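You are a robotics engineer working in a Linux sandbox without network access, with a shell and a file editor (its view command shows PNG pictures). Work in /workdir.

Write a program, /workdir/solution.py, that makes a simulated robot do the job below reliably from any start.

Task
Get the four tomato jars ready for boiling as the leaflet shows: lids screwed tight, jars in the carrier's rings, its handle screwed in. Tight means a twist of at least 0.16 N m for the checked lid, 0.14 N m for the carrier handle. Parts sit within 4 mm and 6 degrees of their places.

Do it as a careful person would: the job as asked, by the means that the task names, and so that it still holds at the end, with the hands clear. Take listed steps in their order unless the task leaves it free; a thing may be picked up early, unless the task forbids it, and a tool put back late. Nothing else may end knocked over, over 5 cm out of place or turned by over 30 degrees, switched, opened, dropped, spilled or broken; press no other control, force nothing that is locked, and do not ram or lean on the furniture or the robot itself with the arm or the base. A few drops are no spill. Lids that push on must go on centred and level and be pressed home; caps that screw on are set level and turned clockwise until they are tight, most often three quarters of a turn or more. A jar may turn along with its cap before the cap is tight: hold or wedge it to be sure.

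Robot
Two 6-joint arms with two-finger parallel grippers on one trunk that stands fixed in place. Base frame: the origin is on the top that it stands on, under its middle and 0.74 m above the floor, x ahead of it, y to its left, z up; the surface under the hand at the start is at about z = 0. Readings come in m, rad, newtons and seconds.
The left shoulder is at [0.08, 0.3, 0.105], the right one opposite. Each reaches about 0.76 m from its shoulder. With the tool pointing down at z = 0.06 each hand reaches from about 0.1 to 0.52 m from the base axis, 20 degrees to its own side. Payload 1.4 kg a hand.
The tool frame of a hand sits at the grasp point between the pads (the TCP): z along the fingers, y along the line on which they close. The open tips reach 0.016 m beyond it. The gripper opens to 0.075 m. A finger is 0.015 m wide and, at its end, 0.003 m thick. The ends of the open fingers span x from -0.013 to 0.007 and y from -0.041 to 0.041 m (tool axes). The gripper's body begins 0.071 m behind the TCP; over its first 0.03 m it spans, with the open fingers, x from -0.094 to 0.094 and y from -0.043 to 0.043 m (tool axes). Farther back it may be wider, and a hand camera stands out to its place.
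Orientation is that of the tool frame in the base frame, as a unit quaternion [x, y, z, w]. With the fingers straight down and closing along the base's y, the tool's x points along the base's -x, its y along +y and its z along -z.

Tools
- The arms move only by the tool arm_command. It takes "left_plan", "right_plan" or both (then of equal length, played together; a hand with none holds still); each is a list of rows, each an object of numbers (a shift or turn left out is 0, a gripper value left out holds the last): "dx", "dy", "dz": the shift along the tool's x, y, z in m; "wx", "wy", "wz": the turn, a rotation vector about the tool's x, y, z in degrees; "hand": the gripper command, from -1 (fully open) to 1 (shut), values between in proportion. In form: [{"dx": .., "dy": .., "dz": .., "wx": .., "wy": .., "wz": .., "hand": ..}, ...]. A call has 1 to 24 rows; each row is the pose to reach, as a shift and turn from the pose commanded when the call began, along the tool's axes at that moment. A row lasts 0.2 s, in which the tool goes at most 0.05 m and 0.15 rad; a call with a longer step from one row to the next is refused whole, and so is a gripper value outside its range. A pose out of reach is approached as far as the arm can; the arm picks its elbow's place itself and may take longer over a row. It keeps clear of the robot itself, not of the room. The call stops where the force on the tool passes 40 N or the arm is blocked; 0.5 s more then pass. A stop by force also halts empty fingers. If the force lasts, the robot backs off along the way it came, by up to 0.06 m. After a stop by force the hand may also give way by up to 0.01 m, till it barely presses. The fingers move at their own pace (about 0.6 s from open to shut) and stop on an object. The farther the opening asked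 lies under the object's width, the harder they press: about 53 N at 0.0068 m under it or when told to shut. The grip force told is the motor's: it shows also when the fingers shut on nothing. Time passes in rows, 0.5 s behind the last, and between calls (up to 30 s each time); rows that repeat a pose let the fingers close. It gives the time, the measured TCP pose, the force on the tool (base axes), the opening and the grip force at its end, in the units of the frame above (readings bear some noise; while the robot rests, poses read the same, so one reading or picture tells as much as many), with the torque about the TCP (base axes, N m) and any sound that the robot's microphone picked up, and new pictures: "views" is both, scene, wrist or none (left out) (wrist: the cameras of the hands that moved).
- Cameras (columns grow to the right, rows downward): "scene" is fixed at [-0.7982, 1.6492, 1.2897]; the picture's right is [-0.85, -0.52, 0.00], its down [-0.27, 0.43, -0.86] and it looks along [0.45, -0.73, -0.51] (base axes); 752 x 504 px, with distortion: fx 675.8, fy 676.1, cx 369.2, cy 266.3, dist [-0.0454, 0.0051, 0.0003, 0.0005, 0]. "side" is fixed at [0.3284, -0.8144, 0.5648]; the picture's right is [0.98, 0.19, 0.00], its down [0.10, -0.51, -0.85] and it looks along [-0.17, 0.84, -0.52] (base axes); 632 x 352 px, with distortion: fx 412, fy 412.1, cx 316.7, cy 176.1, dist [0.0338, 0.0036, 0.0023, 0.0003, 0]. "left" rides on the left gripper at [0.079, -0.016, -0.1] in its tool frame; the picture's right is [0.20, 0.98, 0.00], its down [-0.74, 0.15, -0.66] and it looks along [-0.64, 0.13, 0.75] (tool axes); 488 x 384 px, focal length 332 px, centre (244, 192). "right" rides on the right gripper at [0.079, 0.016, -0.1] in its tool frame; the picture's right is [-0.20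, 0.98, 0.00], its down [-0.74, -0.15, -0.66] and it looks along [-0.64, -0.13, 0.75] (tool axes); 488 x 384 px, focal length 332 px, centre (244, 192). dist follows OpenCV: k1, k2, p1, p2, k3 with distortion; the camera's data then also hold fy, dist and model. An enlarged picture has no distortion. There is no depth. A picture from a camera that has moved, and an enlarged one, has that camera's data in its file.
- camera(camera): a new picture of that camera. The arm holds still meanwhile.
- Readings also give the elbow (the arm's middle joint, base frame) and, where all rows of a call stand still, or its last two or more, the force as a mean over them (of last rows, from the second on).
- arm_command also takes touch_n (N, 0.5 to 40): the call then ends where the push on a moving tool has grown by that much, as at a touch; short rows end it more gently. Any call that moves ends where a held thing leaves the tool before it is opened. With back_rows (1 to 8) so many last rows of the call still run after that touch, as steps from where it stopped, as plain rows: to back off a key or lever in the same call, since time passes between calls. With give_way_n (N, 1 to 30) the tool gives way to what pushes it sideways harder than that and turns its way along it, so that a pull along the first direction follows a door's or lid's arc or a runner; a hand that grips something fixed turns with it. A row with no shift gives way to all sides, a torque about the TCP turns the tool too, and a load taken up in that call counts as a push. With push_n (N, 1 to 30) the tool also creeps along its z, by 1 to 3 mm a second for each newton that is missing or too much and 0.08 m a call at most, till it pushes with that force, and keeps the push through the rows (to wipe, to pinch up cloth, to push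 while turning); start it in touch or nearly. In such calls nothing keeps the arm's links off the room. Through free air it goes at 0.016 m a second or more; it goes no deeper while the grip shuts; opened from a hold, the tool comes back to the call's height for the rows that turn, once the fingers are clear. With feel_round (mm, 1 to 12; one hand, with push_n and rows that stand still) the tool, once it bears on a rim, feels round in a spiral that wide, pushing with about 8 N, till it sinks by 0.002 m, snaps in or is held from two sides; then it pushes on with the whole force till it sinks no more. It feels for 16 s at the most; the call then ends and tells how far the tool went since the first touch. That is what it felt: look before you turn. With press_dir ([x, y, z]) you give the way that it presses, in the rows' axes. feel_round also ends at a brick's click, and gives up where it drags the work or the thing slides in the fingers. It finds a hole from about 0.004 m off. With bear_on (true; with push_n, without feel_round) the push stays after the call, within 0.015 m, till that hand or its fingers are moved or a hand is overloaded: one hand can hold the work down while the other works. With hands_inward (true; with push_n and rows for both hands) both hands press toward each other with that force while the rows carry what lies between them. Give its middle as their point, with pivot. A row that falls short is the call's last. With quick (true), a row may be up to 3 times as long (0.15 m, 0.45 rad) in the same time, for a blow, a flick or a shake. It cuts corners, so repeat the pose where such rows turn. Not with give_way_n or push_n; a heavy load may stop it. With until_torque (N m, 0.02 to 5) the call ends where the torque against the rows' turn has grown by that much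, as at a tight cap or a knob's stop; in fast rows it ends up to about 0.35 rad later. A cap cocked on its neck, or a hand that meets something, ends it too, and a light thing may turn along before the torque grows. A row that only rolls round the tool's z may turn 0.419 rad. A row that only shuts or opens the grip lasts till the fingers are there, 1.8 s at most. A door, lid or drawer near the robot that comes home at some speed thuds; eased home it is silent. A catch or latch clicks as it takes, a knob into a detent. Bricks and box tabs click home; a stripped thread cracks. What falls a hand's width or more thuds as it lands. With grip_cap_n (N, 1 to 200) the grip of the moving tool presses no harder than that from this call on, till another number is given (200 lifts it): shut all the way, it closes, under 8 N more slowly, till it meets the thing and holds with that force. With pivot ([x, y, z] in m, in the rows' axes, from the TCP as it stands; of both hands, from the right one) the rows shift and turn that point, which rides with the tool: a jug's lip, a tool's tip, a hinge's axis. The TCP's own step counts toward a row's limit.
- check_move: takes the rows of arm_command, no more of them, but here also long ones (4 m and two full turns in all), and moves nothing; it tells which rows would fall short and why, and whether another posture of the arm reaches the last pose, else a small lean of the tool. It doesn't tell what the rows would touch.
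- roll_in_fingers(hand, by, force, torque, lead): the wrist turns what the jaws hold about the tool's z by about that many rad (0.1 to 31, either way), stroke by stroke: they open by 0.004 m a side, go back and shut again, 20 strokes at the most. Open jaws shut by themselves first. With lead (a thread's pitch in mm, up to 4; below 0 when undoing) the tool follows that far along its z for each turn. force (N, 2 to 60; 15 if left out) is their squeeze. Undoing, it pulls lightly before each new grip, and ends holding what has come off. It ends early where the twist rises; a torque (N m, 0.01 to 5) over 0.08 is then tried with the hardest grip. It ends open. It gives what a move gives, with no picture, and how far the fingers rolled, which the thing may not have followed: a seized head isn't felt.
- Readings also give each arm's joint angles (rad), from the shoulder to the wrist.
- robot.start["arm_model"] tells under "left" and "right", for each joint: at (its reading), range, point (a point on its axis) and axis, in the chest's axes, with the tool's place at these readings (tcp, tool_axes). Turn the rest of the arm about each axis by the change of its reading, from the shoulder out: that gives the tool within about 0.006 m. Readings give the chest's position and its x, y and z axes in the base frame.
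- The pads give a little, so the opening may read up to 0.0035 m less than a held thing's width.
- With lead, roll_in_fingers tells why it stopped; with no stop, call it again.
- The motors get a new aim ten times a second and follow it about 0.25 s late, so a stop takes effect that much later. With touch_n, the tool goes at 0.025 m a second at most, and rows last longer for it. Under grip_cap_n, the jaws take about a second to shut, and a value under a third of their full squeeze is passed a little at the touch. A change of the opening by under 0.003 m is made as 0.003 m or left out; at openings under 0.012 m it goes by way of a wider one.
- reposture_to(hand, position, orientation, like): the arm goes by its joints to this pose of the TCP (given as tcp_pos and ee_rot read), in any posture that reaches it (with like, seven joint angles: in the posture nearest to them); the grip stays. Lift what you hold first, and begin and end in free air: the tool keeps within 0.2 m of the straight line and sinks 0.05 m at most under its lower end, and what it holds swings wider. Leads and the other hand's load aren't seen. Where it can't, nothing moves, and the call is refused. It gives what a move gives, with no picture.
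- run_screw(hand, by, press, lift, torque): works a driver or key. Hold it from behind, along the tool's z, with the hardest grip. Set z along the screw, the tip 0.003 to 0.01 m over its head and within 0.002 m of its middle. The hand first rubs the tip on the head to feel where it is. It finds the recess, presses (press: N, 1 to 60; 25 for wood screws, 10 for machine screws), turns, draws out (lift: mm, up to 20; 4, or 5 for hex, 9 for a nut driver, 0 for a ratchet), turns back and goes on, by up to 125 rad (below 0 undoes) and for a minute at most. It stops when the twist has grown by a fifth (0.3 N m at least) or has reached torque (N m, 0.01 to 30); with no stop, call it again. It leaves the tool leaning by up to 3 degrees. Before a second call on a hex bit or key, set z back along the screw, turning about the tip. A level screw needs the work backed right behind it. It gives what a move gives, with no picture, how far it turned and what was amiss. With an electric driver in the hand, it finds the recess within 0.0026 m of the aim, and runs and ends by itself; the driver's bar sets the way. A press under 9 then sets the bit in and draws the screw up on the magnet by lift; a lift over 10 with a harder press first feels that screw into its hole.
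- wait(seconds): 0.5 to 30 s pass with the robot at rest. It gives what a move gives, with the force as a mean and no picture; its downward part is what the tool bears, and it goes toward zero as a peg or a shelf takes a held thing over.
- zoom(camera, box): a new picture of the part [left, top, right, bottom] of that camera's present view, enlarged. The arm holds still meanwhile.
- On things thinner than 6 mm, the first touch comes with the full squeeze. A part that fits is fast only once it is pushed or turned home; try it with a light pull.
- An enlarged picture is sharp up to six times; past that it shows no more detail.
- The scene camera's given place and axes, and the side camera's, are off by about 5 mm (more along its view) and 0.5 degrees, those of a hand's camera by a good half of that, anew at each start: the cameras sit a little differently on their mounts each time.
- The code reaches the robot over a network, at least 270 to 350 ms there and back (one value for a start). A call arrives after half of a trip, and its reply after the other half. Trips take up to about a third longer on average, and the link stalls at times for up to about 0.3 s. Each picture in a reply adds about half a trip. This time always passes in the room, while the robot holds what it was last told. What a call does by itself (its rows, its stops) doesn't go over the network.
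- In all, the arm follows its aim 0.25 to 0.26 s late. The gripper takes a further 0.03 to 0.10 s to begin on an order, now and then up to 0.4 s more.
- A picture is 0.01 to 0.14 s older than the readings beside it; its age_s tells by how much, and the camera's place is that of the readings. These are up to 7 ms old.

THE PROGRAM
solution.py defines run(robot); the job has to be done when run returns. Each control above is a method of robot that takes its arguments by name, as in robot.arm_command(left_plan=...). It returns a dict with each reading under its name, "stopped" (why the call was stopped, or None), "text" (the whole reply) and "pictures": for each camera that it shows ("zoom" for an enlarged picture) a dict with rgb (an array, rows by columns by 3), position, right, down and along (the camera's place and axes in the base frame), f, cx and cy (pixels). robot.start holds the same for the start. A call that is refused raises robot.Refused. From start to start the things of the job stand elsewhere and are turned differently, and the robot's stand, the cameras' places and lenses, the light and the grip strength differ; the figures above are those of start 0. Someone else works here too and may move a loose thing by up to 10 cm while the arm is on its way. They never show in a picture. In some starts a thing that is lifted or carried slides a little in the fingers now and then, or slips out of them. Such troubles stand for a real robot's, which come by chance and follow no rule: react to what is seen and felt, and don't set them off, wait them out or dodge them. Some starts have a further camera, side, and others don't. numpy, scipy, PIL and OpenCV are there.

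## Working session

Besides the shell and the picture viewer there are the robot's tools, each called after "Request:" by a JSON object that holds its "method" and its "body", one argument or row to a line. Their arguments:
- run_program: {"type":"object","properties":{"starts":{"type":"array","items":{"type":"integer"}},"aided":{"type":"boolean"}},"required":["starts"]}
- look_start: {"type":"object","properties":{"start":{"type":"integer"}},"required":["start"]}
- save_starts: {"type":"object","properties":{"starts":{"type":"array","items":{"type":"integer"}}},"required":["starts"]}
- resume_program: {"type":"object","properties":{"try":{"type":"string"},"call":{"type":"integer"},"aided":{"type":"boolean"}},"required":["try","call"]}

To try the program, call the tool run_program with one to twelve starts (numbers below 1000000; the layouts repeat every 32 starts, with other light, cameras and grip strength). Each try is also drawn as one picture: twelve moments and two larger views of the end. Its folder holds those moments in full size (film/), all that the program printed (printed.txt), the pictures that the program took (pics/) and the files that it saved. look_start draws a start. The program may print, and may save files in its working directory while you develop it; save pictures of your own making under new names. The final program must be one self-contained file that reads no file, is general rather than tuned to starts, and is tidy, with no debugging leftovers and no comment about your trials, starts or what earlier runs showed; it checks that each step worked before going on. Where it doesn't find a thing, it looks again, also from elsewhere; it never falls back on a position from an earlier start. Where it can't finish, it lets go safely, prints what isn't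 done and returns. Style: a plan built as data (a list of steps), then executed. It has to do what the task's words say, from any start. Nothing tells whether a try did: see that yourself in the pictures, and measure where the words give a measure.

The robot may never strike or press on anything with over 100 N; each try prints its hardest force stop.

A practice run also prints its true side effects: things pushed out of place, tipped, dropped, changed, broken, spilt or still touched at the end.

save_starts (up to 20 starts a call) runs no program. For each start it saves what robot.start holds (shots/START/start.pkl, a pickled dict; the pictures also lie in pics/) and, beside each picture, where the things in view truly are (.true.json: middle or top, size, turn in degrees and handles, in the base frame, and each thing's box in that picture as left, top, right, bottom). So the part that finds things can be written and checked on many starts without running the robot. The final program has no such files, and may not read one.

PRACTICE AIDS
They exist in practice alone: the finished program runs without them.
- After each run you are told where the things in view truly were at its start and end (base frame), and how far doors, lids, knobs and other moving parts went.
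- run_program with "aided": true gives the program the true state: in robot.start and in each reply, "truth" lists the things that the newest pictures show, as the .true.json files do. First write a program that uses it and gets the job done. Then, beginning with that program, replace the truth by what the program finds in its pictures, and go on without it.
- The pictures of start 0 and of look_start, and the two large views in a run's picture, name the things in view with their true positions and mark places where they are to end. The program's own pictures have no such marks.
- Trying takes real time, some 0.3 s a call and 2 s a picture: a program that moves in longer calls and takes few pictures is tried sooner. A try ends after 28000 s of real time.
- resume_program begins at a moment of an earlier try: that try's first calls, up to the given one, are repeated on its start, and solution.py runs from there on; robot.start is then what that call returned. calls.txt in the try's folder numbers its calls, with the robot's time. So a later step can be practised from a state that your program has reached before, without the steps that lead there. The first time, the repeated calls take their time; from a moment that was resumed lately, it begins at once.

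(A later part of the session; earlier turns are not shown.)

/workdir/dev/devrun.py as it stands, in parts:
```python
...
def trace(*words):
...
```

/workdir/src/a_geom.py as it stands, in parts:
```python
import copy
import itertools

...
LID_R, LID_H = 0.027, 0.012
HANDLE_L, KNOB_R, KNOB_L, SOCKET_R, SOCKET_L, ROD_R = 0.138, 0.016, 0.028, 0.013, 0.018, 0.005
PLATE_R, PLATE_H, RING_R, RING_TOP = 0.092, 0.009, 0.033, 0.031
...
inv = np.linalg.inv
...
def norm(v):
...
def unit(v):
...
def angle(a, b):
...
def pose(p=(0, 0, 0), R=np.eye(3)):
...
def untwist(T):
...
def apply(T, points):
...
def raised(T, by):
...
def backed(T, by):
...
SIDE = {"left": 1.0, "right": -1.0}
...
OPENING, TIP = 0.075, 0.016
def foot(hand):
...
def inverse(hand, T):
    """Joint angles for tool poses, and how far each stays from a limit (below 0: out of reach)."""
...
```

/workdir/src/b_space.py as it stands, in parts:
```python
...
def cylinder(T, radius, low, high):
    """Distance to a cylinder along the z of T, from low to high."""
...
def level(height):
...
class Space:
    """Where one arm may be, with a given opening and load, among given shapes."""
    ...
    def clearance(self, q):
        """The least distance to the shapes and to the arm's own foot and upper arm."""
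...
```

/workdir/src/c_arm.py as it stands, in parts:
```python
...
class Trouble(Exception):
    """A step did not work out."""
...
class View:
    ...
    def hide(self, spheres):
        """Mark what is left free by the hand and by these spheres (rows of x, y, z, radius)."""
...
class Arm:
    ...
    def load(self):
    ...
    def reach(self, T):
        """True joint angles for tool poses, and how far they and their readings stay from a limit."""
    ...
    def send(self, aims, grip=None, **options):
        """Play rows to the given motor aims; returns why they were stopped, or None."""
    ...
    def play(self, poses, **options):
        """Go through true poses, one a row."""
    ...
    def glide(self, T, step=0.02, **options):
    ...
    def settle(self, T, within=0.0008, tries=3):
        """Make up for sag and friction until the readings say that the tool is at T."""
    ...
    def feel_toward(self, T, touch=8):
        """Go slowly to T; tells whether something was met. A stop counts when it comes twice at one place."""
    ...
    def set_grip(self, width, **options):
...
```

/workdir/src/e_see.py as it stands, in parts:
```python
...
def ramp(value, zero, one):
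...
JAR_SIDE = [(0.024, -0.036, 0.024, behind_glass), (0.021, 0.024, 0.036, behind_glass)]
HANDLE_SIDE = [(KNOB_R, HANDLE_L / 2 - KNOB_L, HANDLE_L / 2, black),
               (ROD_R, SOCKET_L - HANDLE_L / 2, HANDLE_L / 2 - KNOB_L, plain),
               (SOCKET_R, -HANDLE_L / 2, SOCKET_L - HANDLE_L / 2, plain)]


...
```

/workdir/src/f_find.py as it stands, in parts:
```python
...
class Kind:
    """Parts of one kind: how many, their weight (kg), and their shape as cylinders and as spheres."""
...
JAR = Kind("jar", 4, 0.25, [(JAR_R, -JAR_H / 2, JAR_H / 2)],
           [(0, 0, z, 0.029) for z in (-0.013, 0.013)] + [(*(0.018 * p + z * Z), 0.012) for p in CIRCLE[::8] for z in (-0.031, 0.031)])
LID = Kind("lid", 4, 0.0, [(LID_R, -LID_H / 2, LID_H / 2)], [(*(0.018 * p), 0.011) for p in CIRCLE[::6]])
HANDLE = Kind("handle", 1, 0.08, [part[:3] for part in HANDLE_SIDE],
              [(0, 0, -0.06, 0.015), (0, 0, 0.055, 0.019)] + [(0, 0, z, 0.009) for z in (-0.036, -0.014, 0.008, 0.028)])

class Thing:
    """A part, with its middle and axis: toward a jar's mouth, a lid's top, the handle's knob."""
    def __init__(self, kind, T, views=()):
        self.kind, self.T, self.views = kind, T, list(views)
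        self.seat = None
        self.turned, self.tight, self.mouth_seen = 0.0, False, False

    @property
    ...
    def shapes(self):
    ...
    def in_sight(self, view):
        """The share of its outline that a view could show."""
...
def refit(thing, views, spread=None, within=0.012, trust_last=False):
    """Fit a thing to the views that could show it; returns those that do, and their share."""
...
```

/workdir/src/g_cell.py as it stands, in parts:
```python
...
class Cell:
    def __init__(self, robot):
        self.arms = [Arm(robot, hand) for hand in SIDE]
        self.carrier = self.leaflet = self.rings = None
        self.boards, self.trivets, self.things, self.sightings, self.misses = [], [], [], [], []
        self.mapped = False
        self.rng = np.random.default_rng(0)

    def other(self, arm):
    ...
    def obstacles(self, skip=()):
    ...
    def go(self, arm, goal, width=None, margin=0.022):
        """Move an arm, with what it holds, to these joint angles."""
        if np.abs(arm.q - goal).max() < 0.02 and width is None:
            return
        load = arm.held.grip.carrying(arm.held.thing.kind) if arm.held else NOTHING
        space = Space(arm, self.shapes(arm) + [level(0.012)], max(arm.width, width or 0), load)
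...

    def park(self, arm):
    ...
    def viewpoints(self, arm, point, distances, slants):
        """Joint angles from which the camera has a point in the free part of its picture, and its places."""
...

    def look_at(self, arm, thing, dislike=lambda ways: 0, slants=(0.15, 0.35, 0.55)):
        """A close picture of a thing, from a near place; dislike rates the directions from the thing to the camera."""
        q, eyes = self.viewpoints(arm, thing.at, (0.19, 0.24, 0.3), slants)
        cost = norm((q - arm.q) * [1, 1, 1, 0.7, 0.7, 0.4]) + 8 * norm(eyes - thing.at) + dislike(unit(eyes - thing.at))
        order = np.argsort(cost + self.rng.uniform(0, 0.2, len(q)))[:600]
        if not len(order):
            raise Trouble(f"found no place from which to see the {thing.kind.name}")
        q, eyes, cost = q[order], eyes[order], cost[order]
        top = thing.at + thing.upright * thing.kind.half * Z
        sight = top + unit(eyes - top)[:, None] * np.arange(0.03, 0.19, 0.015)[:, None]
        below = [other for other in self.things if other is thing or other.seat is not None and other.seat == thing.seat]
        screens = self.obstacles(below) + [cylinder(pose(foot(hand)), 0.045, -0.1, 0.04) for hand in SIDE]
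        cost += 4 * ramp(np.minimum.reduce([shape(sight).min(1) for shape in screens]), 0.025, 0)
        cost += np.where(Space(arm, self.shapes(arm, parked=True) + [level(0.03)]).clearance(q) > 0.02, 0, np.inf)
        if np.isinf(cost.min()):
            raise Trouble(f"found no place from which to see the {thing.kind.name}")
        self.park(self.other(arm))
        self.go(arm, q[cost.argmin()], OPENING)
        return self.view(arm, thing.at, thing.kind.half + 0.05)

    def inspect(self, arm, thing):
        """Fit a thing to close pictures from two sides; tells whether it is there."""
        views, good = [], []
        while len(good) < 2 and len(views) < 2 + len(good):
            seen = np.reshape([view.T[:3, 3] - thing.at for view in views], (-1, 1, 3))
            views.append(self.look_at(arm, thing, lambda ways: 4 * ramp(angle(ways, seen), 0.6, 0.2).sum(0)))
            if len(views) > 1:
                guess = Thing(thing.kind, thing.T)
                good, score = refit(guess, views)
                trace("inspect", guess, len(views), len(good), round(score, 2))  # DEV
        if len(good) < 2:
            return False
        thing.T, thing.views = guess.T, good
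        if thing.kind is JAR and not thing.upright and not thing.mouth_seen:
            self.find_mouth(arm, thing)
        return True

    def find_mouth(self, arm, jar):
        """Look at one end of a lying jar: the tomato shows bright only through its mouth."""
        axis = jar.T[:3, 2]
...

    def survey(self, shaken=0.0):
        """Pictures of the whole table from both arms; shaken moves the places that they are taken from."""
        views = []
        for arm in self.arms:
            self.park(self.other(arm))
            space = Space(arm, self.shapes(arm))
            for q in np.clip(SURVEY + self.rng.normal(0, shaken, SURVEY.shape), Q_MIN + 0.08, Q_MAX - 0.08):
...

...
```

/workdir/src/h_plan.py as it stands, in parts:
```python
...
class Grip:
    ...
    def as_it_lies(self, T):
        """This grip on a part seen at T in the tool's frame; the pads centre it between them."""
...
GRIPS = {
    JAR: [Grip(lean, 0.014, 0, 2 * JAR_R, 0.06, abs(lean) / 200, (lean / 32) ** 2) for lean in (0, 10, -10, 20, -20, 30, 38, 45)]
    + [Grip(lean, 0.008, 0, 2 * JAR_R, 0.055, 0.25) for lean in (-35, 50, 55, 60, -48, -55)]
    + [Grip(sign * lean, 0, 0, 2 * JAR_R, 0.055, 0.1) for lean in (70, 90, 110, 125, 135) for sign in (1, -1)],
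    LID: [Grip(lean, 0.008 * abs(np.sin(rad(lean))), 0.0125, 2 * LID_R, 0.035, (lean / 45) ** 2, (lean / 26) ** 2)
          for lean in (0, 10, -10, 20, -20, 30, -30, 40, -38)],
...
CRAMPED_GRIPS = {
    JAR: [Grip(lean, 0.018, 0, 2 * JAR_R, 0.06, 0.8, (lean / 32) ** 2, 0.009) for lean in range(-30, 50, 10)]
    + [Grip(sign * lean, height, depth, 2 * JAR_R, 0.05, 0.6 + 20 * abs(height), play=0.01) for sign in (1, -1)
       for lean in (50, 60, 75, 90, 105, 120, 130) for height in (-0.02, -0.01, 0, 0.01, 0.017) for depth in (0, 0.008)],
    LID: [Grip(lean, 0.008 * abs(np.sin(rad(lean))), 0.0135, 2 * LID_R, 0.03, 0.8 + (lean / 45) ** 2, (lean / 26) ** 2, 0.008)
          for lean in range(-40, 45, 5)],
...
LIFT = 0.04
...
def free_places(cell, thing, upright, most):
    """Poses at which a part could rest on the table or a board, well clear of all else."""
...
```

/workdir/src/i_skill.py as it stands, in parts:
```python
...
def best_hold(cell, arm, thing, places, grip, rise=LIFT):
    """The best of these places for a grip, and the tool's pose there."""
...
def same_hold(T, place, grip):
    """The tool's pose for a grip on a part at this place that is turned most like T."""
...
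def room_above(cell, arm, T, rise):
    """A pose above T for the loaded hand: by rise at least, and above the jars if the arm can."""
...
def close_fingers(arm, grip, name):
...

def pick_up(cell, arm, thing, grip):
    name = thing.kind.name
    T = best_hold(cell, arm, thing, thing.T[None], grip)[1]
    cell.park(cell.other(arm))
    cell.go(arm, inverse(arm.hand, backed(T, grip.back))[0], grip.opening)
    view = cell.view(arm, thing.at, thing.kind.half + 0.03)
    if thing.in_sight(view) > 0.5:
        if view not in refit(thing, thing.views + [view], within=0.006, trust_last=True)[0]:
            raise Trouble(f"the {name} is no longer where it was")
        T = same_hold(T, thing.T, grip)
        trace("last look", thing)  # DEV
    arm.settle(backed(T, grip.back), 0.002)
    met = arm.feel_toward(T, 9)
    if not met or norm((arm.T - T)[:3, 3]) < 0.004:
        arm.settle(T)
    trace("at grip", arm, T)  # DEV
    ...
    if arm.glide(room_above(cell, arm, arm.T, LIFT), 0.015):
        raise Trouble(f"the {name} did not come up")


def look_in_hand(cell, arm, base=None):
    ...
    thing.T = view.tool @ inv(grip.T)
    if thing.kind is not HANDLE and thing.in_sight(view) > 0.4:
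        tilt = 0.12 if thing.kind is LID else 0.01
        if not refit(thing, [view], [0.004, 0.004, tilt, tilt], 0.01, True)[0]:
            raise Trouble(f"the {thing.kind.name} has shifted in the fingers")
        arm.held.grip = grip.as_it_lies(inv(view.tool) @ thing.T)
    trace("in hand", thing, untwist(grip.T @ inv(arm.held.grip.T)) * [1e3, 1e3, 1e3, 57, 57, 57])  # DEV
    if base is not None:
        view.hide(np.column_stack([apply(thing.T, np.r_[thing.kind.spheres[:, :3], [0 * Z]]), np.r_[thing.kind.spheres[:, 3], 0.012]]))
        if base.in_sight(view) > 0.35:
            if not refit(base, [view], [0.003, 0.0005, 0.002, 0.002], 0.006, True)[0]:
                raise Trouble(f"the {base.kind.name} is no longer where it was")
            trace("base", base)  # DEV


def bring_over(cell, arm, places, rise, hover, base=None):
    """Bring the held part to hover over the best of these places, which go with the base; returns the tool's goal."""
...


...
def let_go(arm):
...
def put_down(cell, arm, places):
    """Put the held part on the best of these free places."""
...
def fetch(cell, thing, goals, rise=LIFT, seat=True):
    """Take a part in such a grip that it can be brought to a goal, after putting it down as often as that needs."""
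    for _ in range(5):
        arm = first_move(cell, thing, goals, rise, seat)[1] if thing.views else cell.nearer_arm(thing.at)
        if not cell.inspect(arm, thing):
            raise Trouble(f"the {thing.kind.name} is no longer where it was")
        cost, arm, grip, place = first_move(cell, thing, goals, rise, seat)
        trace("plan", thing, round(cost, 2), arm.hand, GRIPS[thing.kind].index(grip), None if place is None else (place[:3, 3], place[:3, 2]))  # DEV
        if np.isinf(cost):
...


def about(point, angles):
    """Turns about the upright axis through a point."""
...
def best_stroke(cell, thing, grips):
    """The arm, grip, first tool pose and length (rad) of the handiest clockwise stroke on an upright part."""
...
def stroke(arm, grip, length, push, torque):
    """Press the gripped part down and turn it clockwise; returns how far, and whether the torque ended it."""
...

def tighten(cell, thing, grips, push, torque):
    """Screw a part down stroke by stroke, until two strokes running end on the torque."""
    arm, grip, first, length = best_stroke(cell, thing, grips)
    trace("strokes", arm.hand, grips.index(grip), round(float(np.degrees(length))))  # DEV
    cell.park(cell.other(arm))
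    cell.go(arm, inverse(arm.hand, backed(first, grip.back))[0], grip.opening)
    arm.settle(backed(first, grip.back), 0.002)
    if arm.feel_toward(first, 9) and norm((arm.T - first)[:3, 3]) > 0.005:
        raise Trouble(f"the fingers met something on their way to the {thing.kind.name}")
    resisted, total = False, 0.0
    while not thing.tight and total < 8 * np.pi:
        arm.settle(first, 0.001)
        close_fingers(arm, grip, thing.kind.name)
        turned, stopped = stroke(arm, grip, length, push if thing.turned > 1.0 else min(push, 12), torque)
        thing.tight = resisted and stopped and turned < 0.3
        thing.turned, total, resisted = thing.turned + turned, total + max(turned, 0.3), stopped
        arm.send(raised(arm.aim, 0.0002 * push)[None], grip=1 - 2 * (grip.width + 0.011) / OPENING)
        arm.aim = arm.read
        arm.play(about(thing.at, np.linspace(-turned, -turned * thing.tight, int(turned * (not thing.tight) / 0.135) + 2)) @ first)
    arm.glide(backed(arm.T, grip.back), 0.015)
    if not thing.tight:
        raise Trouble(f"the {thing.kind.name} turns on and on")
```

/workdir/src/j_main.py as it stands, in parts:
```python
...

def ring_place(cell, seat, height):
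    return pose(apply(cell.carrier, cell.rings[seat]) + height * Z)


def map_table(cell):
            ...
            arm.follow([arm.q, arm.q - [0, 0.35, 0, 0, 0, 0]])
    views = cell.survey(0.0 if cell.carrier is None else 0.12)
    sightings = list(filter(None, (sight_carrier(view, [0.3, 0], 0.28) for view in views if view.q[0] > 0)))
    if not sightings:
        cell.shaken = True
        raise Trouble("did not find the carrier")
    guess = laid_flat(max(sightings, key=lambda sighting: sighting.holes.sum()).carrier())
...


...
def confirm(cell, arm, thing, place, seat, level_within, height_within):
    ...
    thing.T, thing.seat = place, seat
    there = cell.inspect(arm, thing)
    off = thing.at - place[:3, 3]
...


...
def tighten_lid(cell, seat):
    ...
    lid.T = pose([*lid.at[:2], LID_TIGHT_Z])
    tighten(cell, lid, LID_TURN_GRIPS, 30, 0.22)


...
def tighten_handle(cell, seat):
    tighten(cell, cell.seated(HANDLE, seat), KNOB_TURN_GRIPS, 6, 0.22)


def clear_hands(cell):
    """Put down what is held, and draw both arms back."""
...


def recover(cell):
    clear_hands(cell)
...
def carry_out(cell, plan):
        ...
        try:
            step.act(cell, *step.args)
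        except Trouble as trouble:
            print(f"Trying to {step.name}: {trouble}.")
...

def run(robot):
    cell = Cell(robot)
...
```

```bash
cd /workdir/src; python3 - <<'E'
import re
def sub(f,a,b,n=1):
    s=open(f).read();assert s.count(a)>=1,(f,a);open(f,'w').write(s.replace(a,b) if n==0 else s.replace(a,b,n))
sub('a_geom.py','HANDLE_L, KNOB_R, KNOB_L, SOCKET_R, SOCKET_L, ROD_R = 0.138, 0.016, 0.028, 0.013, 0.018, 0.005','HANDLE_L, KNOB_R, KNOB_L, SOCKET_R, SOCKET_L, ROD_R = 0.138, 0.0155, 0.028, 0.012, 0.018, 0.005')
sub('e_see.py','''HANDLE_SIDE = [(KNOB_R, HANDLE_L / 2 - KNOB_L, HANDLE_L / 2, black),
               (ROD_R, SOCKET_L - HANDLE_L / 2, HANDLE_L / 2 - KNOB_L, plain),
               (SOCKET_R, -HANDLE_L / 2, SOCKET_L - HANDLE_L / 2, plain)]
''','''# Bare steel mirrors the table along its edges, so it looks thinner than it is.
HANDLE_SIDE = [(0.0152, 0.044, 0.068, black), (0.0033, -0.048, 0.040, plain), (0.0098, -0.069, -0.0525, plain)]
''')
sub('f_find.py','''HANDLE = Kind("handle", 1, 0.08, [part[:3] for part in HANDLE_SIDE],
''','''HANDLE = Kind("handle", 1, 0.08, [(KNOB_R, HANDLE_L / 2 - KNOB_L, HANDLE_L / 2), (ROD_R, -HANDLE_L / 2, HANDLE_L / 2),
                                  (SOCKET_R, -HANDLE_L / 2, SOCKET_L - HANDLE_L / 2)],
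''')
s=open('f_find.py').read()
s+='''

def follow_up(thing, views, spread=None, within=0.006):
    """Move a thing to where the last of these views shows it; tells whether that one does."""
    guess = Thing(thing.kind, thing.T)
    shown = views[-1] in refit(guess, views, spread, within, True)[0]
    if shown:
        thing.T = guess.T
    return shown
'''
open('f_find.py','w').write(s)
sub('f_find.py',"self.turned, self.tight, self.mouth_seen = 0.0, False, False","self.turned, self.tight, self.mouth_seen = 0.0, False, False\n        self.missed_at = None")

sub('g_cell.py','''        """Move an arm, with what it holds, to these joint angles."""
''','''        """Move an arm, with what it holds, to these joint angles; an empty hand goes to this width."""
        width = None if arm.held else width
''')
s=open('g_cell.py').read()
a=s.index('    def look_at(');b=s.index('    def find_mouth(')
s=s[:a]+'''    def look_at(self, arm, thing, dislike=lambda ways: 0, slants=(0.15, 0.35, 0.55)):
        """A close picture of a thing, by this arm if it can; dislike rates the directions from the thing to the camera."""
        top = thing.at + thing.upright * thing.kind.half * Z
        below = [other for other in self.things if other is thing or other.seat is not None and other.seat == thing.seat]
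        screens = self.obstacles(below) + [cylinder(pose(foot(hand)), 0.045, -0.1, 0.04) for hand in SIDE]
        for arm, distances in itertools.product((arm, self.other(arm)), [(0.19, 0.24, 0.3), (0.33, 0.38)]):
            q, eyes = self.viewpoints(arm, thing.at, distances, slants)
            if arm.held or not len(q):
                continue
            sight = top + unit(eyes - top)[:, None] * np.arange(0.03, 0.19, 0.015)[:, None]
            cost = norm((q - arm.q) * [1, 1, 1, 0.7, 0.7, 0.4]) + 8 * norm(eyes - thing.at) + dislike(unit(eyes - thing.at))
            cost += 4 * ramp(np.minimum.reduce([shape(sight).min(1) for shape in screens]), 0.025, 0)
            space = Space(arm, self.shapes(arm, parked=True) + [level(0.03)])
            for part in np.array_split(q[np.argsort(cost + self.rng.uniform(0, 0.2, len(q)))], len(q) // 200 + 1):
                free = part[space.clearance(part) > 0.02]
                if len(free):
                    self.park(self.other(arm))
                    self.go(arm, free[0], OPENING)
                    return self.view(arm, thing.at, thing.kind.half + 0.05)
        raise Trouble(f"found no place from which to see the {thing.kind.name}")

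    def inspect(self, arm, thing, tries=2):
        """Fit a thing to close pictures from two sides; tells whether it is there."""
        views, good = [], []
        while len(good) < 2 and len(views) < tries + len(good):
            seen = np.reshape([view.T[:3, 3] - thing.at for view in views], (-1, 1, 3))
            views.append(self.look_at(arm, thing, lambda ways: 4 * ramp(angle(ways, seen), 0.6, 0.2).sum(0)))
            if len(views) > 1:
                guess = Thing(thing.kind, thing.T)
                good, score = refit(guess, views)
                trace("inspect", guess, len(views), len(good), round(score, 2))  # DEV
        if len(good) < 2:
            return False
        thing.T, thing.views = guess.T, good
        if thing.kind is JAR and not thing.upright and not thing.mouth_seen:
            self.find_mouth(arm, thing)
        return True

'''+s[b:]
open('g_cell.py','w').write(s)

s=open('i_skill.py').read()
a=s.index('def pick_up(');b=s.index('    arm.settle(backed(T, grip.back), 0.002)\n    met')
s=s[:a]+'''def pick_up(cell, arm, thing, grip):
    """Take a part; tells False, with nothing touched, when a last look does not show it where it was."""
    name = thing.kind.name
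    T = best_hold(cell, arm, thing, thing.T[None], grip)[1]
    cell.park(cell.other(arm))
    cell.go(arm, inverse(arm.hand, backed(T, grip.back))[0], grip.opening)
    view = cell.view(arm, thing.at, thing.kind.half + 0.03)
    if thing.in_sight(view) > 0.5:
        shown = follow_up(thing, thing.views + [view])
        trace("last look", thing, shown)  # DEV
        if not shown and (thing.missed_at is None or norm(thing.at - thing.missed_at) > 0.005):
            thing.missed_at = thing.at
            return False
        T = same_hold(T, thing.T, grip)
'''+s[b:]
s=s.replace('''        raise Trouble(f"the {name} did not come up")
''','''        raise Trouble(f"the {name} did not come up")
    return True
''')
a=s.index('    if thing.kind is not HANDLE and thing.in_sight(view) > 0.4:');b=s.index('def bring_over(')
s=s[:a]+'''    tilt = 0.12 if thing.kind is LID else 0.01
    shown = thing.kind is not HANDLE and thing.in_sight(view) > 0.4 and follow_up(thing, [view], [0.004, 0.004, tilt, tilt], 0.01)
    if shown:
        arm.held.grip = grip.as_it_lies(inv(view.tool) @ thing.T)
    trace("in hand", thing, shown, untwist(grip.T @ inv(arm.held.grip.T)) * [1e3, 1e3, 1e3, 57, 57, 57])  # DEV
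    if base is not None:
        view.hide(np.column_stack([apply(thing.T, np.r_[thing.kind.spheres[:, :3], [0 * Z]]), np.r_[thing.kind.spheres[:, 3], 0.012]]))
        if base.in_sight(view) > 0.35:
            shown = follow_up(base, [view], [0.003, 0.0005, 0.002, 0.002])
            trace("base", base, shown)  # DEV


'''+s[b:]
s=s.replace('''    for _ in range(5):
        arm = first_move''','''    for _ in range(6):
        arm = first_move''')
s=s.replace("if not cell.inspect(arm, thing):\n            raise Trouble(f\"the {thing.kind.name} is no longer","if not cell.inspect(arm, thing, 3):\n            raise Trouble(f\"the {thing.kind.name} is no longer")
s=s.replace("GRIPS[thing.kind].index(grip)","(GRIPS[thing.kind] + CRAMPED_GRIPS[thing.kind]).index(grip)")
s=s.replace('''        pick_up(cell, arm, thing, grip)
        if place is None:
            return arm
        put_down(cell, arm, place[None])
''','''        if pick_up(cell, arm, thing, grip):
            if place is None:
                return arm
            put_down(cell, arm, place[None])
''')
a=s.index('def tighten(')
s=s[:a]+'''def tighten(cell, thing, grips, push, torque):
    """Screw a part down stroke by stroke until two strokes running end on the torque, and give it a last nip."""
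    arm, grip, first, length = best_stroke(cell, thing, grips)
    trace("strokes", arm.hand, grips.index(grip), round(float(np.degrees(length))))  # DEV
    cell.park(cell.other(arm))
    cell.go(arm, inverse(arm.hand, backed(first, grip.back))[0], grip.opening)
    arm.settle(backed(first, grip.back), 0.002)
    if arm.feel_toward(first, 9) and norm((arm.T - first)[:3, 3]) > 0.005:
        raise Trouble(f"the fingers met something on their way to the {thing.kind.name}")
    stops, total = 0, 0.0
    while not thing.tight and total < 5 * np.pi:
        arm.settle(first, 0.001)
        close_fingers(arm, grip, thing.kind.name)
        if stops < 2:
            turned, stopped = stroke(arm, grip, length, push if thing.turned > 1.0 else min(push, 12), torque)
            stops = stopped * (1 + stops * (turned < 0.6))
            thing.turned, total = thing.turned + turned, total + max(turned, 0.3)
        else:
            turned, thing.tight = stroke(arm, grip, min(length, 0.55), push, torque + 0.08)[0], True
        arm.send(raised(arm.aim, 0.0002 * push)[None], grip=1 - 2 * (grip.width + 0.011) / OPENING)
        arm.aim = arm.read
        arm.play(about(thing.at, np.linspace(-turned, -turned * thing.tight, int(turned * (not thing.tight) / 0.135) + 2)) @ first)
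    arm.glide(backed(arm.T, grip.back), 0.015)
    if not thing.tight:
        raise Trouble(f"the {thing.kind.name} turns on and on")
'''
open('i_skill.py','w').write(s)
sub('j_main.py','LID_TURN_GRIPS, 30, 0.22','LID_TURN_GRIPS, 30, 0.16')
sub('j_main.py','KNOB_TURN_GRIPS, 6, 0.22','KNOB_TURN_GRIPS, 6, 0.16')
sub('j_main.py','there = cell.inspect(arm, thing)','there = cell.inspect(arm, thing, 3)')
sub('j_main.py','''        cell.shaken = True
''','')
sub('j_main.py','''    views = cell.survey(0.0 if cell.carrier is None else 0.12)
''','''    views = cell.survey(0.12 * (cell.surveys > 0))
''')
sub('g_cell.py',"        self.mapped = False\n","        self.mapped, self.surveys = False, 0\n")
sub('g_cell.py','''        views = []
        for arm in self.arms:
            self.park(self.other(arm))
            space''','''        views, self.surveys = [], self.surveys + 1
        for arm in self.arms:
            self.park(self.other(arm))
            space''')
s=open('j_main.py').read()
a=s.index('def clear_hands(');b=s.index('def recover(')
s=s[:a]+'''def unload(cell, arm):
    """Put what a hand holds on a free place; failing that, on whatever is under it."""
    thing = arm.held.thing
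    for _ in range(3):
        with reported(f"put the {thing.kind.name} down"):
            if arm.held:
                arm.glide(room_above(cell, arm, arm.T, LIFT), 0.015)
                put_down(cell, arm, np.concatenate([free_places(cell, thing, upright, 150) for upright in (True, False)
                                                    if thing.kind is not (HANDLE if upright else LID)]))
    if arm.held:
        arm.feel_toward(raised(arm.T, -arm.T[2, 3]))
        let_go(arm)


def clear_hands(cell):
    """Put down what is held, and draw both arms back."""
    for arm in cell.arms:
        with reported(f"clear the {arm.hand} hand"):
            if arm.held:
                unload(cell, arm)
            elif arm.T[2, 3] < 0.16:
                arm.set_grip(max(arm.width, min(arm.width + 0.016, OPENING)))
                ways = np.array([backed(arm.T, 0.05), backed(arm.T, 0.025), raised(arm.T, 0.03), arm.T])
                arm.glide(ways[np.argmax(arm.reach(ways)[1] > 0.01)], 0.015)
    for arm in cell.arms:
        with reported(f"draw the {arm.hand} arm back"):
            cell.park(arm)


'''+s[b:]
s=s.replace('''def ring_place(''','''@contextlib.contextmanager
def reported(aim):
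    """Print a trouble that comes up on the way to an aim, and go on."""
    try:
        yield
    except Trouble as trouble:
        print(f"Trying to {aim}: {trouble}.")
        trace("TROUBLE", aim, trouble)  # DEV


def ring_place(''')
a=s.index('        try:\n            step.act');b=s.index('def run(')
s=s[:a]+'''        with reported(step.name):
            step.act(cell, *step.args)
            continue
        with reported("find the parts again"):
            recover(cell)


'''+s[b:]
open('j_main.py','w').write(s)
sub('a_geom.py','import copy\n','import contextlib\nimport copy\n')
E
cd /workdir; python3 -c "
import sys;sys.path[:0]=['src','dev']
import devrun"
```

```text
(no output)
```

Request:
{"method": "run_program", "body": {
  "starts": [15,22,8,14],
  "aided": true
}}

```text
start 15: the program ran to its end; ended at 1447 s after 720 calls; force stops 0; side effects: none; picture: runs/015_start15/film.png
truly, at the start (base frame, m): jar carrier middle [0.285, 0.069, 0.016], turned 99.0 degrees; tomato jar middle [0.221, 0.398, 0.051], turned 19.0 degrees; tomato jar middle [0.275, 0.229, 0.051], turned 128.0 degrees; tomato jar middle [0.219, 0.307, 0.051], turned -3.0 degrees; tomato jar middle [0.419, 0.262, 0.051], turned 124.0 degrees; checked lid middle [0.306, -0.192, 0.016], turned -81.0 degrees; checked lid middle [0.231, -0.184, 0.016], turned 176.0 degrees; checked lid middle [0.42, -0.101, 0.016], turned 12.0 degrees; checked lid middle [0.444, -0.243, 0.016], turned 9.0 degrees; carrier handle middle [0.368, -0.229, 0.019], turned -146.0 degrees; jar board middle [0.3, 0.327, 0.005], turned -83.0 degrees; lid board middle [0.346, -0.162, 0.011], turned -93.0 degrees; trivet base middle [0.575, 0.417, 0.011], turned -90.0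 degrees; preserves leaflet middle [0.595, 0.077, 0.133], turned -90.0 degrees
truly, at the end (base frame, m): jar carrier middle [0.284, 0.069, 0.016], turned 98.0 degrees; tomato jar middle [0.237, 0.105, 0.05], turned 177.0 degrees; tomato jar middle [0.332, 0.034, 0.05], turned -49.0 degrees; tomato jar middle [0.318, 0.113, 0.05], turned 70.0 degrees; tomato jar middle [0.249, 0.025, 0.05], turned -52.0 degrees; checked lid middle [0.318, 0.113, 0.087], turned 58.0 degrees; checked lid middle [0.249, 0.025, 0.087], turned -102.0 degrees; checked lid middle [0.332, 0.034, 0.087], turned -146.0 degrees; checked lid middle [0.237, 0.105, 0.087], turned 103.0 degrees; carrier handle middle [0.305, 0.064, 0.083], turned -117.0 degrees; jar board middle [0.3, 0.327, 0.005], turned -83.0 degrees; lid board middle [0.346, -0.162, 0.011], turned -93.0 degrees
Trying to set the handle on its stud: the handle did not go into its place.
Trying to put the handle down: found no free way for the right arm.
Trying to screw the handle tight: the fingers did not close on the handle as they should.
Trying to screw the handle tight: the fingers did not close on the handle as they should.
Not done from: screw the handle tight
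t 1447 cpu 39

start 22: the program ran to its end; ended at 1866 s after 893 calls; force stops 0; side effects: none; picture: runs/015_start22/film.png
truly, at the start (base frame, m): jar carrier middle [0.262, 0.027, 0.016], turned 15.0 degrees; tomato jar middle [0.297, 0.333, 0.051], turned 129.0 degrees; tomato jar middle [0.208, 0.373, 0.051], turned -175.0 degrees; tomato jar middle [0.422, 0.324, 0.051], turned 0.0 degrees; tomato jar middle [0.382, 0.208, 0.051], turned -36.0 degrees; checked lid middle [0.404, -0.326, 0.016], turned 176.0 degrees; checked lid middle [0.221, -0.253, 0.016], turned -116.0 degrees; checked lid middle [0.195, -0.168, 0.016], turned -2.0 degrees; checked lid middle [0.415, -0.169, 0.016], turned -13.0 degrees; carrier handle middle [0.382, -0.259, 0.024], turned 1.0 degrees; jar board middle [0.335, 0.277, 0.005], turned -90.0 degrees; lid board middle [0.311, -0.243, 0.011], turned -90.0 degrees; trivet base middle [0.575, 0.367, 0.011], turned -90.0 degrees; preserves leaflet middle [0.59, 0.01, 0.133], turned -91.0 degrees
truly, at the end (base frame, m): jar carrier middle [0.267, 0.028, 0.016], turned 21.0 degrees; tomato jar middle [0.246, -0.023, 0.05], turned -50.0 degrees; tomato jar middle [0.214, 0.052, 0.05], turned -34.0 degrees; tomato jar middle [0.292, 0.082, 0.05], turned -68.0 degrees; tomato jar middle [0.319, 0.004, 0.05], turned -90.0 degrees; checked lid middle [0.214, 0.052, 0.087], turned -167.0 degrees; checked lid middle [0.292, 0.082, 0.087], turned -95.0 degrees; checked lid middle [0.319, 0.004, 0.087], turned 149.0 degrees; checked lid middle [0.246, -0.023, 0.087], turned -114.0 degrees; carrier handle middle [0.267, 0.028, 0.079], turned 83.0 degrees; jar board middle [0.335, 0.277, 0.005],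 turned -90.0 degrees; lid board middle [0.311, -0.243, 0.011], turned -90.0 degrees
Trying to stand jar 4 in its ring: the jar slipped out of the fingers.
Trying to set the handle on its stud: the handle did not go into its place.
Trying to put the handle down: found no free way for the right arm.
Trying to screw the handle tight: the handle turns on and on.
Trying to screw the handle tight: the handle turns on and on.
Not done from: screw the handle tight
t 1866 cpu 43

start 8: the program ran to its end; ended at 1537 s after 729 calls; force stops 1, the hardest at 40 N; side effects: none; picture: runs/015_start8/film.png
truly, at the start (base frame, m): jar carrier middle [0.328, 0.134, 0.016], turned -86.0 degrees; tomato jar middle [0.252, 0.469, 0.051], turned -118.0 degrees; tomato jar middle [0.206, 0.357, 0.051], turned 138.0 degrees; tomato jar middle [0.384, 0.386, 0.051], turned 58.0 degrees; tomato jar middle [0.351, 0.288, 0.051], turned -145.0 degrees; checked lid middle [0.363, -0.22, 0.015], turned -111.0 degrees; checked lid middle [0.151, -0.105, 0.006], turned -136.0 degrees; checked lid middle [0.426, -0.023, 0.016], turned 87.0 degrees; checked lid middle [0.46, -0.186, 0.016], turned 101.0 degrees; carrier handle middle [0.334, -0.01, 0.024], turned 79.0 degrees; jar board middle [0.3, 0.363, 0.005], turned -97.0 degrees; lid board middle [0.346, -0.116, 0.011], turned -86.0 degrees; preserves leaflet middle [0.595, 0.127, 0.133], turned -90.0 degrees; trivet base middle [0.575, 0.467, 0.011], turned -90.0 degrees
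truly, at the end (base frame, m): jar carrier middle [0.327, 0.134, 0.016], turned -87.0 degrees; tomato jar middle [0.285, 0.172, 0.05], turned -114.0 degrees; tomato jar middle [0.365, 0.175, 0.05], turned 163.0 degrees; tomato jar middle [0.288, 0.09, 0.05], turned -138.0 degrees; tomato jar middle [0.368, 0.097, 0.05], turned 73.0 degrees; checked lid middle [0.285, 0.172, 0.087], turned 58.0 degrees; checked lid middle [0.365, 0.175, 0.087], turned 135.0 degrees; checked lid middle [0.368, 0.097, 0.087], turned 91.0 degrees; checked lid middle [0.288, 0.09, 0.087], turned 115.0 degrees; carrier handle middle [0.327, 0.134, 0.079], turned 161.0 degrees; jar board middle [0.3, 0.363, 0.005], turned -97.0 degrees; lid board middle [0.346, -0.116, 0.011], turned -86.0 degrees
Trying to screw the handle tight: the handle turns on and on.
Trying to screw the handle tight: the handle turns on and on.
Not done from: screw the handle tight
t 1537 cpu 30

start 14: the program ran to its end; ended at 1852 s after 929 calls; force stops 4, the hardest at 61 N; side effects: none; picture: runs/015_start14/film.png
truly, at the start (base frame, m): jar carrier middle [0.335, 0.026, 0.016], turned -90.0 degrees; tomato jar middle [0.255, 0.371, 0.051], turned 6.0 degrees; tomato jar middle [0.26, 0.255, 0.051], turned 37.0 degrees; tomato jar middle [0.388, 0.234, 0.051], turned 113.0 degrees; tomato jar middle [0.252, 0.137, 0.028], turned 152.0 degrees; checked lid middle [0.454, -0.325, 0.014], turned 104.0 degrees; checked lid middle [0.264, -0.225, 0.016], turned 173.0 degrees; checked lid middle [0.418, -0.127, 0.016], turned 25.0 degrees; checked lid middle [0.354, -0.221, 0.016], turned 130.0 degrees; carrier handle middle [0.374, -0.325, 0.02], turned -76.0 degrees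; jar board middle [0.327, 0.281, 0.005], turned -90.0 degrees; lid board middle [0.348, -0.224, 0.011], turned -88.0 degrees; trivet base middle [0.575, 0.367, 0.011], turned -90.0 degrees; preserves leaflet middle [0.595, 0.027, 0.133], turned -90.0 degrees; stave board middle [0.215, 0.317, -0.252], turned -90.0 degrees
truly, at the end (base frame, m): jar carrier middle [0.335, 0.025, 0.016], turned -89.0 degrees; tomato jar middle [0.295, 0.065, 0.05], turned 19.0 degrees; tomato jar middle [0.377, 0.066, 0.05], turned 80.0 degrees; tomato jar middle [0.376, -0.013, 0.05], turned 12.0 degrees; tomato jar middle [0.295, -0.018, 0.05], turned 157.0 degrees; checked lid middle [0.143, -0.151, 0.006], turned -54.0 degrees; checked lid middle [0.377, 0.066, 0.087], turned -127.0 degrees; checked lid middle [0.376, -0.013, 0.087], turned 58.0 degrees; checked lid middle [0.295, -0.018, 0.087], turned -20.0 degrees; carrier handle middle [0.374, -0.324, 0.02], turned -76.0 degrees; lid board middle [0.348, -0.224, 0.011], turned -88.0 degrees
Trying to stand jar 1 in its ring: found no free way for the right arm.
Trying to draw the right arm back: found no free way for the right arm.
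Trying to stand jar 2 in its ring: the jar slipped out of the fingers.
Trying to stand jar 4 in its ring: the jar slipped out of the fingers.
Trying to set lid 4 on its jar: the right arm has no room for the lid.
Trying to set lid 4 on its jar: the fingers met something on their way to the lid.
Not done from: set lid 4 on its jar
t 1852 cpu 110
```

```bash
cd /workdir; for s in 15 22 8; do echo "== $s"; awk '/STEP set the handle/{p=1} p' runs/015_start$s/notes.txt | grep -v "closed\|found \|inspect" | cut -c1-330 | head -24; done
```

```text
== 15
 927.9 c466 v91 STEP set the handle on its stud
 939.7 c471 v93 plan handle[ 367 -229   22] t94 h-76 err[-0.6  0.2  2.8] tt93 ty-146 0.56 right 4 None
 946.6 c475 v94 at grip r[ 380.5 -282.3   23.9] F[ 0.5 -0.7  2.4] M0.07 w47.6 g0 off[0.2 0.1 0.1] 0.3deg
 956.6 c479 v95 in hand handle[283  66 170] t1 h69 err[-3.4 -2.6 -1.6] tt1 ty-155 False [ 0.  0.  0.  0. -0.  0.]
 964.2 c483 v95 hover r[281.5  66.8 153.4] F[-0.2 -0.9 -0.9] M0.03 w30.6 g52 off[ 0.1  0.2 -0.3] 0.1deg
 967.9 c485 v95 down r[284.4  66.5 143.7] F[-0.6 -2.8 -2.1] M-0.07 w30.6 g52 off[ 3.  -0.1  7. ] 3.0deg
 985.4 c486 v95 felt r[278.2  66.6 141.5] F[ 3.7 -6.  12.1] M0.02 w30.8 g52 off[-3.2 -0.   4.9] 8.9deg the right tool went since the first touch: [-0.0054, -0.0013, -0.0006]
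 985.4 c486 v95 TROUBLE set the handle on its stud the handle did not go into its place
 996.7 c491 v96 in hand handle[ 199 -224  118] t89 h125 err[ 0.1 -3.2  0.3] tt92 ty50 False [ 0.  0.  0.  0. -0.  0.]
1006.5 c498 v96 hover r[ 143.2 -197.4   32.2] F[-1.6 -3.1 -1.6] M0.05 w30.8 g52 off[0.5 0.4 0.3] 0.2deg
1009.6 c500 v96 down r[ 143.3 -197.8   23.4] F[-1.9  1.   3.4] M0.01 w30.8 g52 off[ 0.6 -0.   3.5] 0.5deg True
1117.0 c556 v120 STEP set the handle on its stud
1129.8 c561 v122 plan handle[ 177 -244   11] t92 h121 err[-0.3 -2.5 -3.4] tt88 ty27 3.04 right 12 [ 120 -120   14] [500 866  32]
1147.0 c569 v123 at grip r[ 171.9 -235.8   18.9] F[-0.9  0.2 -1.6] M0.01 w26.2 g0 off[ 0.  -0.2 -0.4] 0.2deg
1153.7 c573 v124 in hand handle[ 119 -121  143] t88 h60 err[-1.3 -2.2 -3.7] tt84 ty-42 False [ 0.  0. -0.  0.  0.  0.]
1161.6 c578 v124 hover r[ 124.6 -111.4   36. ] F[ 0.2  3.8 -0.6] M-0.04 w9.2 g52 off[0.2 0.9 1. ] 0.4deg
1165.0 c580 v124 down r[ 124.8 -111.    18.7] F[1.3 2.5 1.5] M0.03 w9.2 g52 off[ 0.3  1.3 -4.2] 0.4deg True
1173.3 c586 v126 plan handle[ 121 -119   15] t90 h59 err[-0.6 -0.6  0.9] tt88 ty-34 0.53 right 5 None
1183.6 c592 v127 at grip r[149.3 -72.4  20. ] F[-0.5  0.8 -0.3] M-0.02 w46.9 g0 off[ 0.1 -0.1 -0.2] 0.2deg
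1192.4 c596 v128 in hand handle[283  66 174] t1 h65 err[-1.2 -1.7 -2. ] tt2 ty-123 False [ 0.  0.  0.  0. -0.  0.]
1201.4 c601 v128 hover r[281.5  65.9 153.6] F[ 0.2  0.2 -1. ] M0.02 w30.6 g52 off[ 0.  -0.1  0.6] 0.2deg
1205.2 c603 v128 down r[283.5  65.6 143. ] F[ 0.3  1.4 -2.3] M-0.08 w30.6 g52 off[ 2.  -0.4  6.9] 2.7deg
1222.9 c604 v128 felt r[283.9  59.7 138.9] F[-0.8 -3.5 11.7] M0.02 w30.6 g52 off[ 2.4 -6.3  2.9] 11.0deg the right tool went since the first touch: [0.0009, -0.0068, -0.0008]
1225.8 c606 v128 STEP screw the handle tight
== 22
1152.3 c569 v121 STEP set the handle on its stud
1159.0 c573 v123 plan handle[ 382 -253   26] t89 h-180 err[ 0.3 -0.4  2.1] tt88 ty85 0.5 right 6 None
1163.3 c575 v124 last look handle[ 382 -252   25] t89 h-180 err[-0.   1.2  0.7] tt88 ty85 True
1168.5 c578 v124 at grip r[ 320.  -252.2   26.8] F[-1.  -0.1 -3.5] M-0.07 w46.9 g0 off[ 0.6 -0.3 -0.3] 0.3deg
1179.7 c583 v125 in hand handle[261  29 172] t1 h-28 err[-1.2  1.2  3.3] tt1 ty-155 False [-0.  0.  0.  0.  0.  0.]
1189.4 c589 v125 hover r[260.6  27.3 160.5] F[ 0.1  2.1 -0.1] M-0.01 w30.3 g59 off[-0.5 -0.3 -0.7] 0.1deg
1192.8 c591 v125 down r[263.6  25.6 156.2] F[ 0.4 -1.3 -1.5] M0.01 w30.3 g59 off[ 2.5 -2.  12. ] 2.5deg
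1210.2 c592 v125 felt r[256.8  26.4 152.2] F[ 2.5 -4.2  8.5] M-0.01 w30.3 g59 off[-4.3 -1.2  8. ] 9.2deg the right tool went since the first touch: [-0.0058, -0.0007, -0.0007]
1210.2 c592 v125 TROUBLE set the handle on its stud the handle did not go into its place
1222.2 c597 v126 in hand handle[ 287 -217  134] t81 h161 err[-3.1  1.9 -3.8] tt86 ty63 False [-0.  0.  0.  0.  0.  0.]
1230.9 c603 v126 hover r[ 236.7 -199.6   38.9] F[-0.3  3.  -1. ] M-0.02 w30.3 g59 off[ 0.1 -0.8 -0.6] 0.2deg
1234.0 c605 v126 down r[ 236.2 -200.2   26.8] F[ 1.  -0.8 -2.5] M-0.01 w30.3 g59 off[-0.4 -1.4 -0.6] 1.2deg True
1323.2 c655 v148 STEP set the handle on its stud
1331.9 c659 v150 plan handle[ 299 -223   26] t89 h160 err[1.4 0.3 2.3] tt88 ty66 0.48 right 2 None
1342.6 c662 v151 last look handle[ 300 -223   27] t90 h160 err[1.6 0.5 3.3] tt88 ty66 True
1350.4 c667 v151 at grip r[ 246.9 -203.8   33.3] F[-0.6  2.4  1.2] M-0.04 w46.9 g0 off[ 0.6 -0.2  0.4] 0.3deg
1360.6 c671 v152 in hand handle[261  27 172] t1 h58 err[-0.8 -1.5 -0.5] tt1 ty-138 False [-0.  0.  0.  0.  0.  0.]
1367.2 c674 v152 hover r[256.9  26.2 153.8] F[ 0.8 -3.6 -1.6] M-0.01 w30.6 g59 off[ 0.   0.1 -0.6] 0.1deg
1370.5 c676 v152 down r[259.6  26.5 145. ] F[ 1.1 -2.3 -4.3] M-0.01 w30.6 g59 off[2.7 0.5 7.7] 1.2deg
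1388.4 c677 v152 felt r[262.1  23.1 137. ] F[-3.2 10.2  9.4] M-0.03 w30.6 g60 off[ 5.1 -3.  -0.3] 5.4deg the right tool went since the first touch: [0.0026, -0.0009, 0.0007]
1391.1 c679 v152 STEP screw the handle tight
1391.1 c679 v152 strokes left 2 124
1414.1 c688 v152 stroke l[269.   41.  140.9] F[-0.4  7.4  8.4] M0.11 w30.9 g59 122 None
1430.6 c695 v152 stroke l[268.9  40.1 141.1] F[0.7 5.5 8.5] M0.11 w30.9 g59 122 None
== 8
1005.5 c493 v91 STEP set the handle on its stud
1016.2 c498 v93 plan handle[328  -9  23] t88 h-101 err[-0.1 -0.2 -0.7] tt87 ty161 0.81 right 7 None
1024.0 c501 v94 last look handle[328  -9  25] t88 h-102 err[ 0.3 -0.1  0.7] tt87 ty161 True
1029.4 c504 v94 at grip r[315.6 -69.8  28.5] F[1.3 0.1 0.2] M0.04 w46.9 g0 off[-0.3  0.2 -0.3] 0.1deg
1039.4 c508 v95 in hand handle[331 130 176] t1 h133 err[ 1.8 -2.6 -1.3] tt1 ty-37 False [0. 0. 0. 0. 0. 0.]
1049.5 c514 v95 hover r[329.6 132.  161.5] F[-8.2 -4.  -2.6] M-0.03 w30.4 g55 off[0.5 1.  0.9] 0.2deg
1054.8 c517 v95 down r[327.5 132.  144.4] F[-6.5 -4.5 -0.4] M-0.01 w30.4 g55 off[-1.6  1.   0.8] 1.8deg
1058.1 c519 v95 STEP screw the handle tight
1058.1 c519 v95 strokes left 1 124
1081.9 c528 v95 stroke l[325.9 136.2 142. ] F[1.3 1.6 7.6] M0.11 w30.4 g54 123 None
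1099.5 c535 v95 stroke l[325.8 136.6 141.5] F[ 0.9  0.8 11.2] M0.14 w30.8 g55 123 None
1115.3 c541 v95 stroke l[326.  137.7 141.5] F[-4.   2.4  6.1] M0.10 w30.8 g55 123 None
1133.6 c548 v95 stroke l[325.8 136.5 141.2] F[-2.8  1.7  6.1] M0.07 w30.8 g54 123 None
1151.9 c556 v95 stroke l[326.4 137.2 142.2] F[-1.  -0.1  9. ] M0.11 w30.8 g55 123 None
1169.2 c562 v95 stroke l[326.2 136.8 142.1] F[ 0.4 -0.8 12.3] M0.10 w30.4 g56 123 None
1186.6 c568 v95 stroke l[326.3 137.3 141.8] F[-3.6  2.   6.6] M0.09 w30.4 g55 123 None
1201.7 c574 v95 stroke l[325.6 137.3 143.1] F[ 5.3 -1.7 10.6] M0.11 w30.8 g55 123 None
1208.9 c577 v95 TROUBLE screw the handle tight the handle turns on and on
1295.3 c625 v117 STEP screw the handle tight
1295.3 c625 v117 strokes left 1 124
1319.9 c634 v117 stroke l[326.3 137.7 142.9] F[-1.2  0.4  8.7] M0.09 w30.8 g55 123 None
1337.1 c641 v117 stroke l[326.3 137.6 142.3] F[-3.   1.9  7.5] M0.09 w30.8 g55 123 None
1352.1 c647 v117 stroke l[326.1 136.8 141.8] F[-1.4  1.   6.9] M0.09 w30.4 g56 123 None
1369.5 c653 v117 stroke l[326.4 138.1 142.6] F[ 0.1 -1.5 10.9] M0.06 w30.4 g55 123 None
```

```bash
cd /workdir; for s in 15 22 8 14; do echo "== $s"; awk '/STEP set the handle/{exit} /STEP screw/{printf "\n"} /strokes/{printf "%s %s %s: ",$5,$6,$7} / stroke /{s=$0; sub(/.* g[0-9]+ /,"",s); split(s,a," "); printf "%s%s ",a[1],(a[2]=="None"?"":(s~/torque/?"T":"F"))}' runs/015_start$s/notes.txt; echo; done
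```

```text
== 15

left 0 124: 123 123 29T 13T 29 
left 0 124: 123 123 88T 17T 29 
left 0 124: 123 123 13T 4T 28T 
left 0 124: 123 123 62T 19T 30 
== 22

left 1 124: 123 123 10T 11T 30 
left 1 124: 123 123 17T 122 122 24T 20T 30 
left 0 124: 123 124 11T 6T 7T 
right 1 124: 123 122 43T 16T 30 
== 8

left 0 124: 123 122 49T 19F 18T 7T 30 
left 0 124: 123 123 34T 7T 13T 
left 0 124: 123 123 38T 84T 17T 30 
left 0 124: 123 123 14T 4T 30 
== 14

right 1 124: 123 122 21T 18T 30 
right 0 124: 123 123 19T 14F 42F 33T 35F 11T 6T 15T 
left 1 124: 123 123 16T 10T 29 
```

```bash
cd /workdir/dev; cat > ev.py <<'E'
"""true relative turn of each lid on its jar, and the handle's history"""
import pickle,sys,glob,numpy as np
def ev(run,hist=False):
    L=pickle.load(open(run+'/log.pkl','rb'));S={};H=[];last=None
    for e in L:
        T=e.get('truth')
        if not T or not e['pictures']: continue
        J=[x for x in T if x['name']=='tomato jar' and x['tilt']<5]
        C=[x for x in T if x['name']=='jar carrier']
        for x in T:
            if x['name']=='checked lid' and 0.08<x['centre'][2]<0.095:
                for j in J:
                    if np.hypot(*(np.array(j['centre'])-x['centre'])[:2])<0.005:
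                        k=[k for k in S if np.hypot(*(np.array(k)-j['centre'][:2]))<0.02] or [tuple(j['centre'][:2])]
                        S.setdefault(k[0],[]).append((x['centre'][2],x['yaw']-j['yaw'],x['tilt']))
            if x['name']=='carrier handle' and x['tilt']<40:
                h=(x['centre'],x['yaw'],x['tilt'],C and C[0]['centre'][:2],C and C[0]['yaw'])
                if h[:3]!=last: H.append((round(e['time_s']),)+h)
                last=h[:3]
    out=[]
    for k,v in S.items():
        v=[a for a in v if a[0]<0.0915]
        out.append(f"z{v[0][0]*1e3:.0f}>{v[-1][0]*1e3:.0f}:{(v[0][1]-v[-1][1])%360:.0f}"+(f"t{v[-1][2]}" if v[-1][2] else ''))
    print(run.split('/')[-1],' '.join(out))
    if hist:
        for h in H: print('  ',h)
if __name__=='__main__':
    for r in sorted(glob.glob(f'/workdir/runs/{sys.argv[1]}*')): ev(r,len(sys.argv)>2)
E
python3 ev.py 015 h; python3 ev.py 014_start15; python3 -c "
from PIL import Image
im=Image.open('/workdir/runs/015_start8/film.png');print(im.size)"; ls ../runs/015_start8/film
```

```text
015_start14 z91>87:255 z91>87:265 z91>87:260
014_start15 z91>87:260 z91>87:271
(1280, 1000)
00_0s.png
01_51s.png
02_87s.png
03_148s.png
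04_246s.png
05_348s.png
06_539s.png
07_702s.png
08_865s.png
09_1082s.png
10_1269s.png
11_1537s.pngTraceback (most recent call last):
  File "/workdir/dev/ev.py", line 28, in <module>
    for r in sorted(glob.glob(f'/workdir/runs/{sys.argv[1]}*')): ev(r,len(sys.argv)>2)
                                                                 ~~^^^^^^^^^^^^^^^^^^^
  File "/workdir/dev/ev.py", line 18, in ev
    if h[:3]!=last: H.append((round(e['time_s']),)+h)
                                    ~^^^^^^^^^^
KeyError: 'time_s'
```

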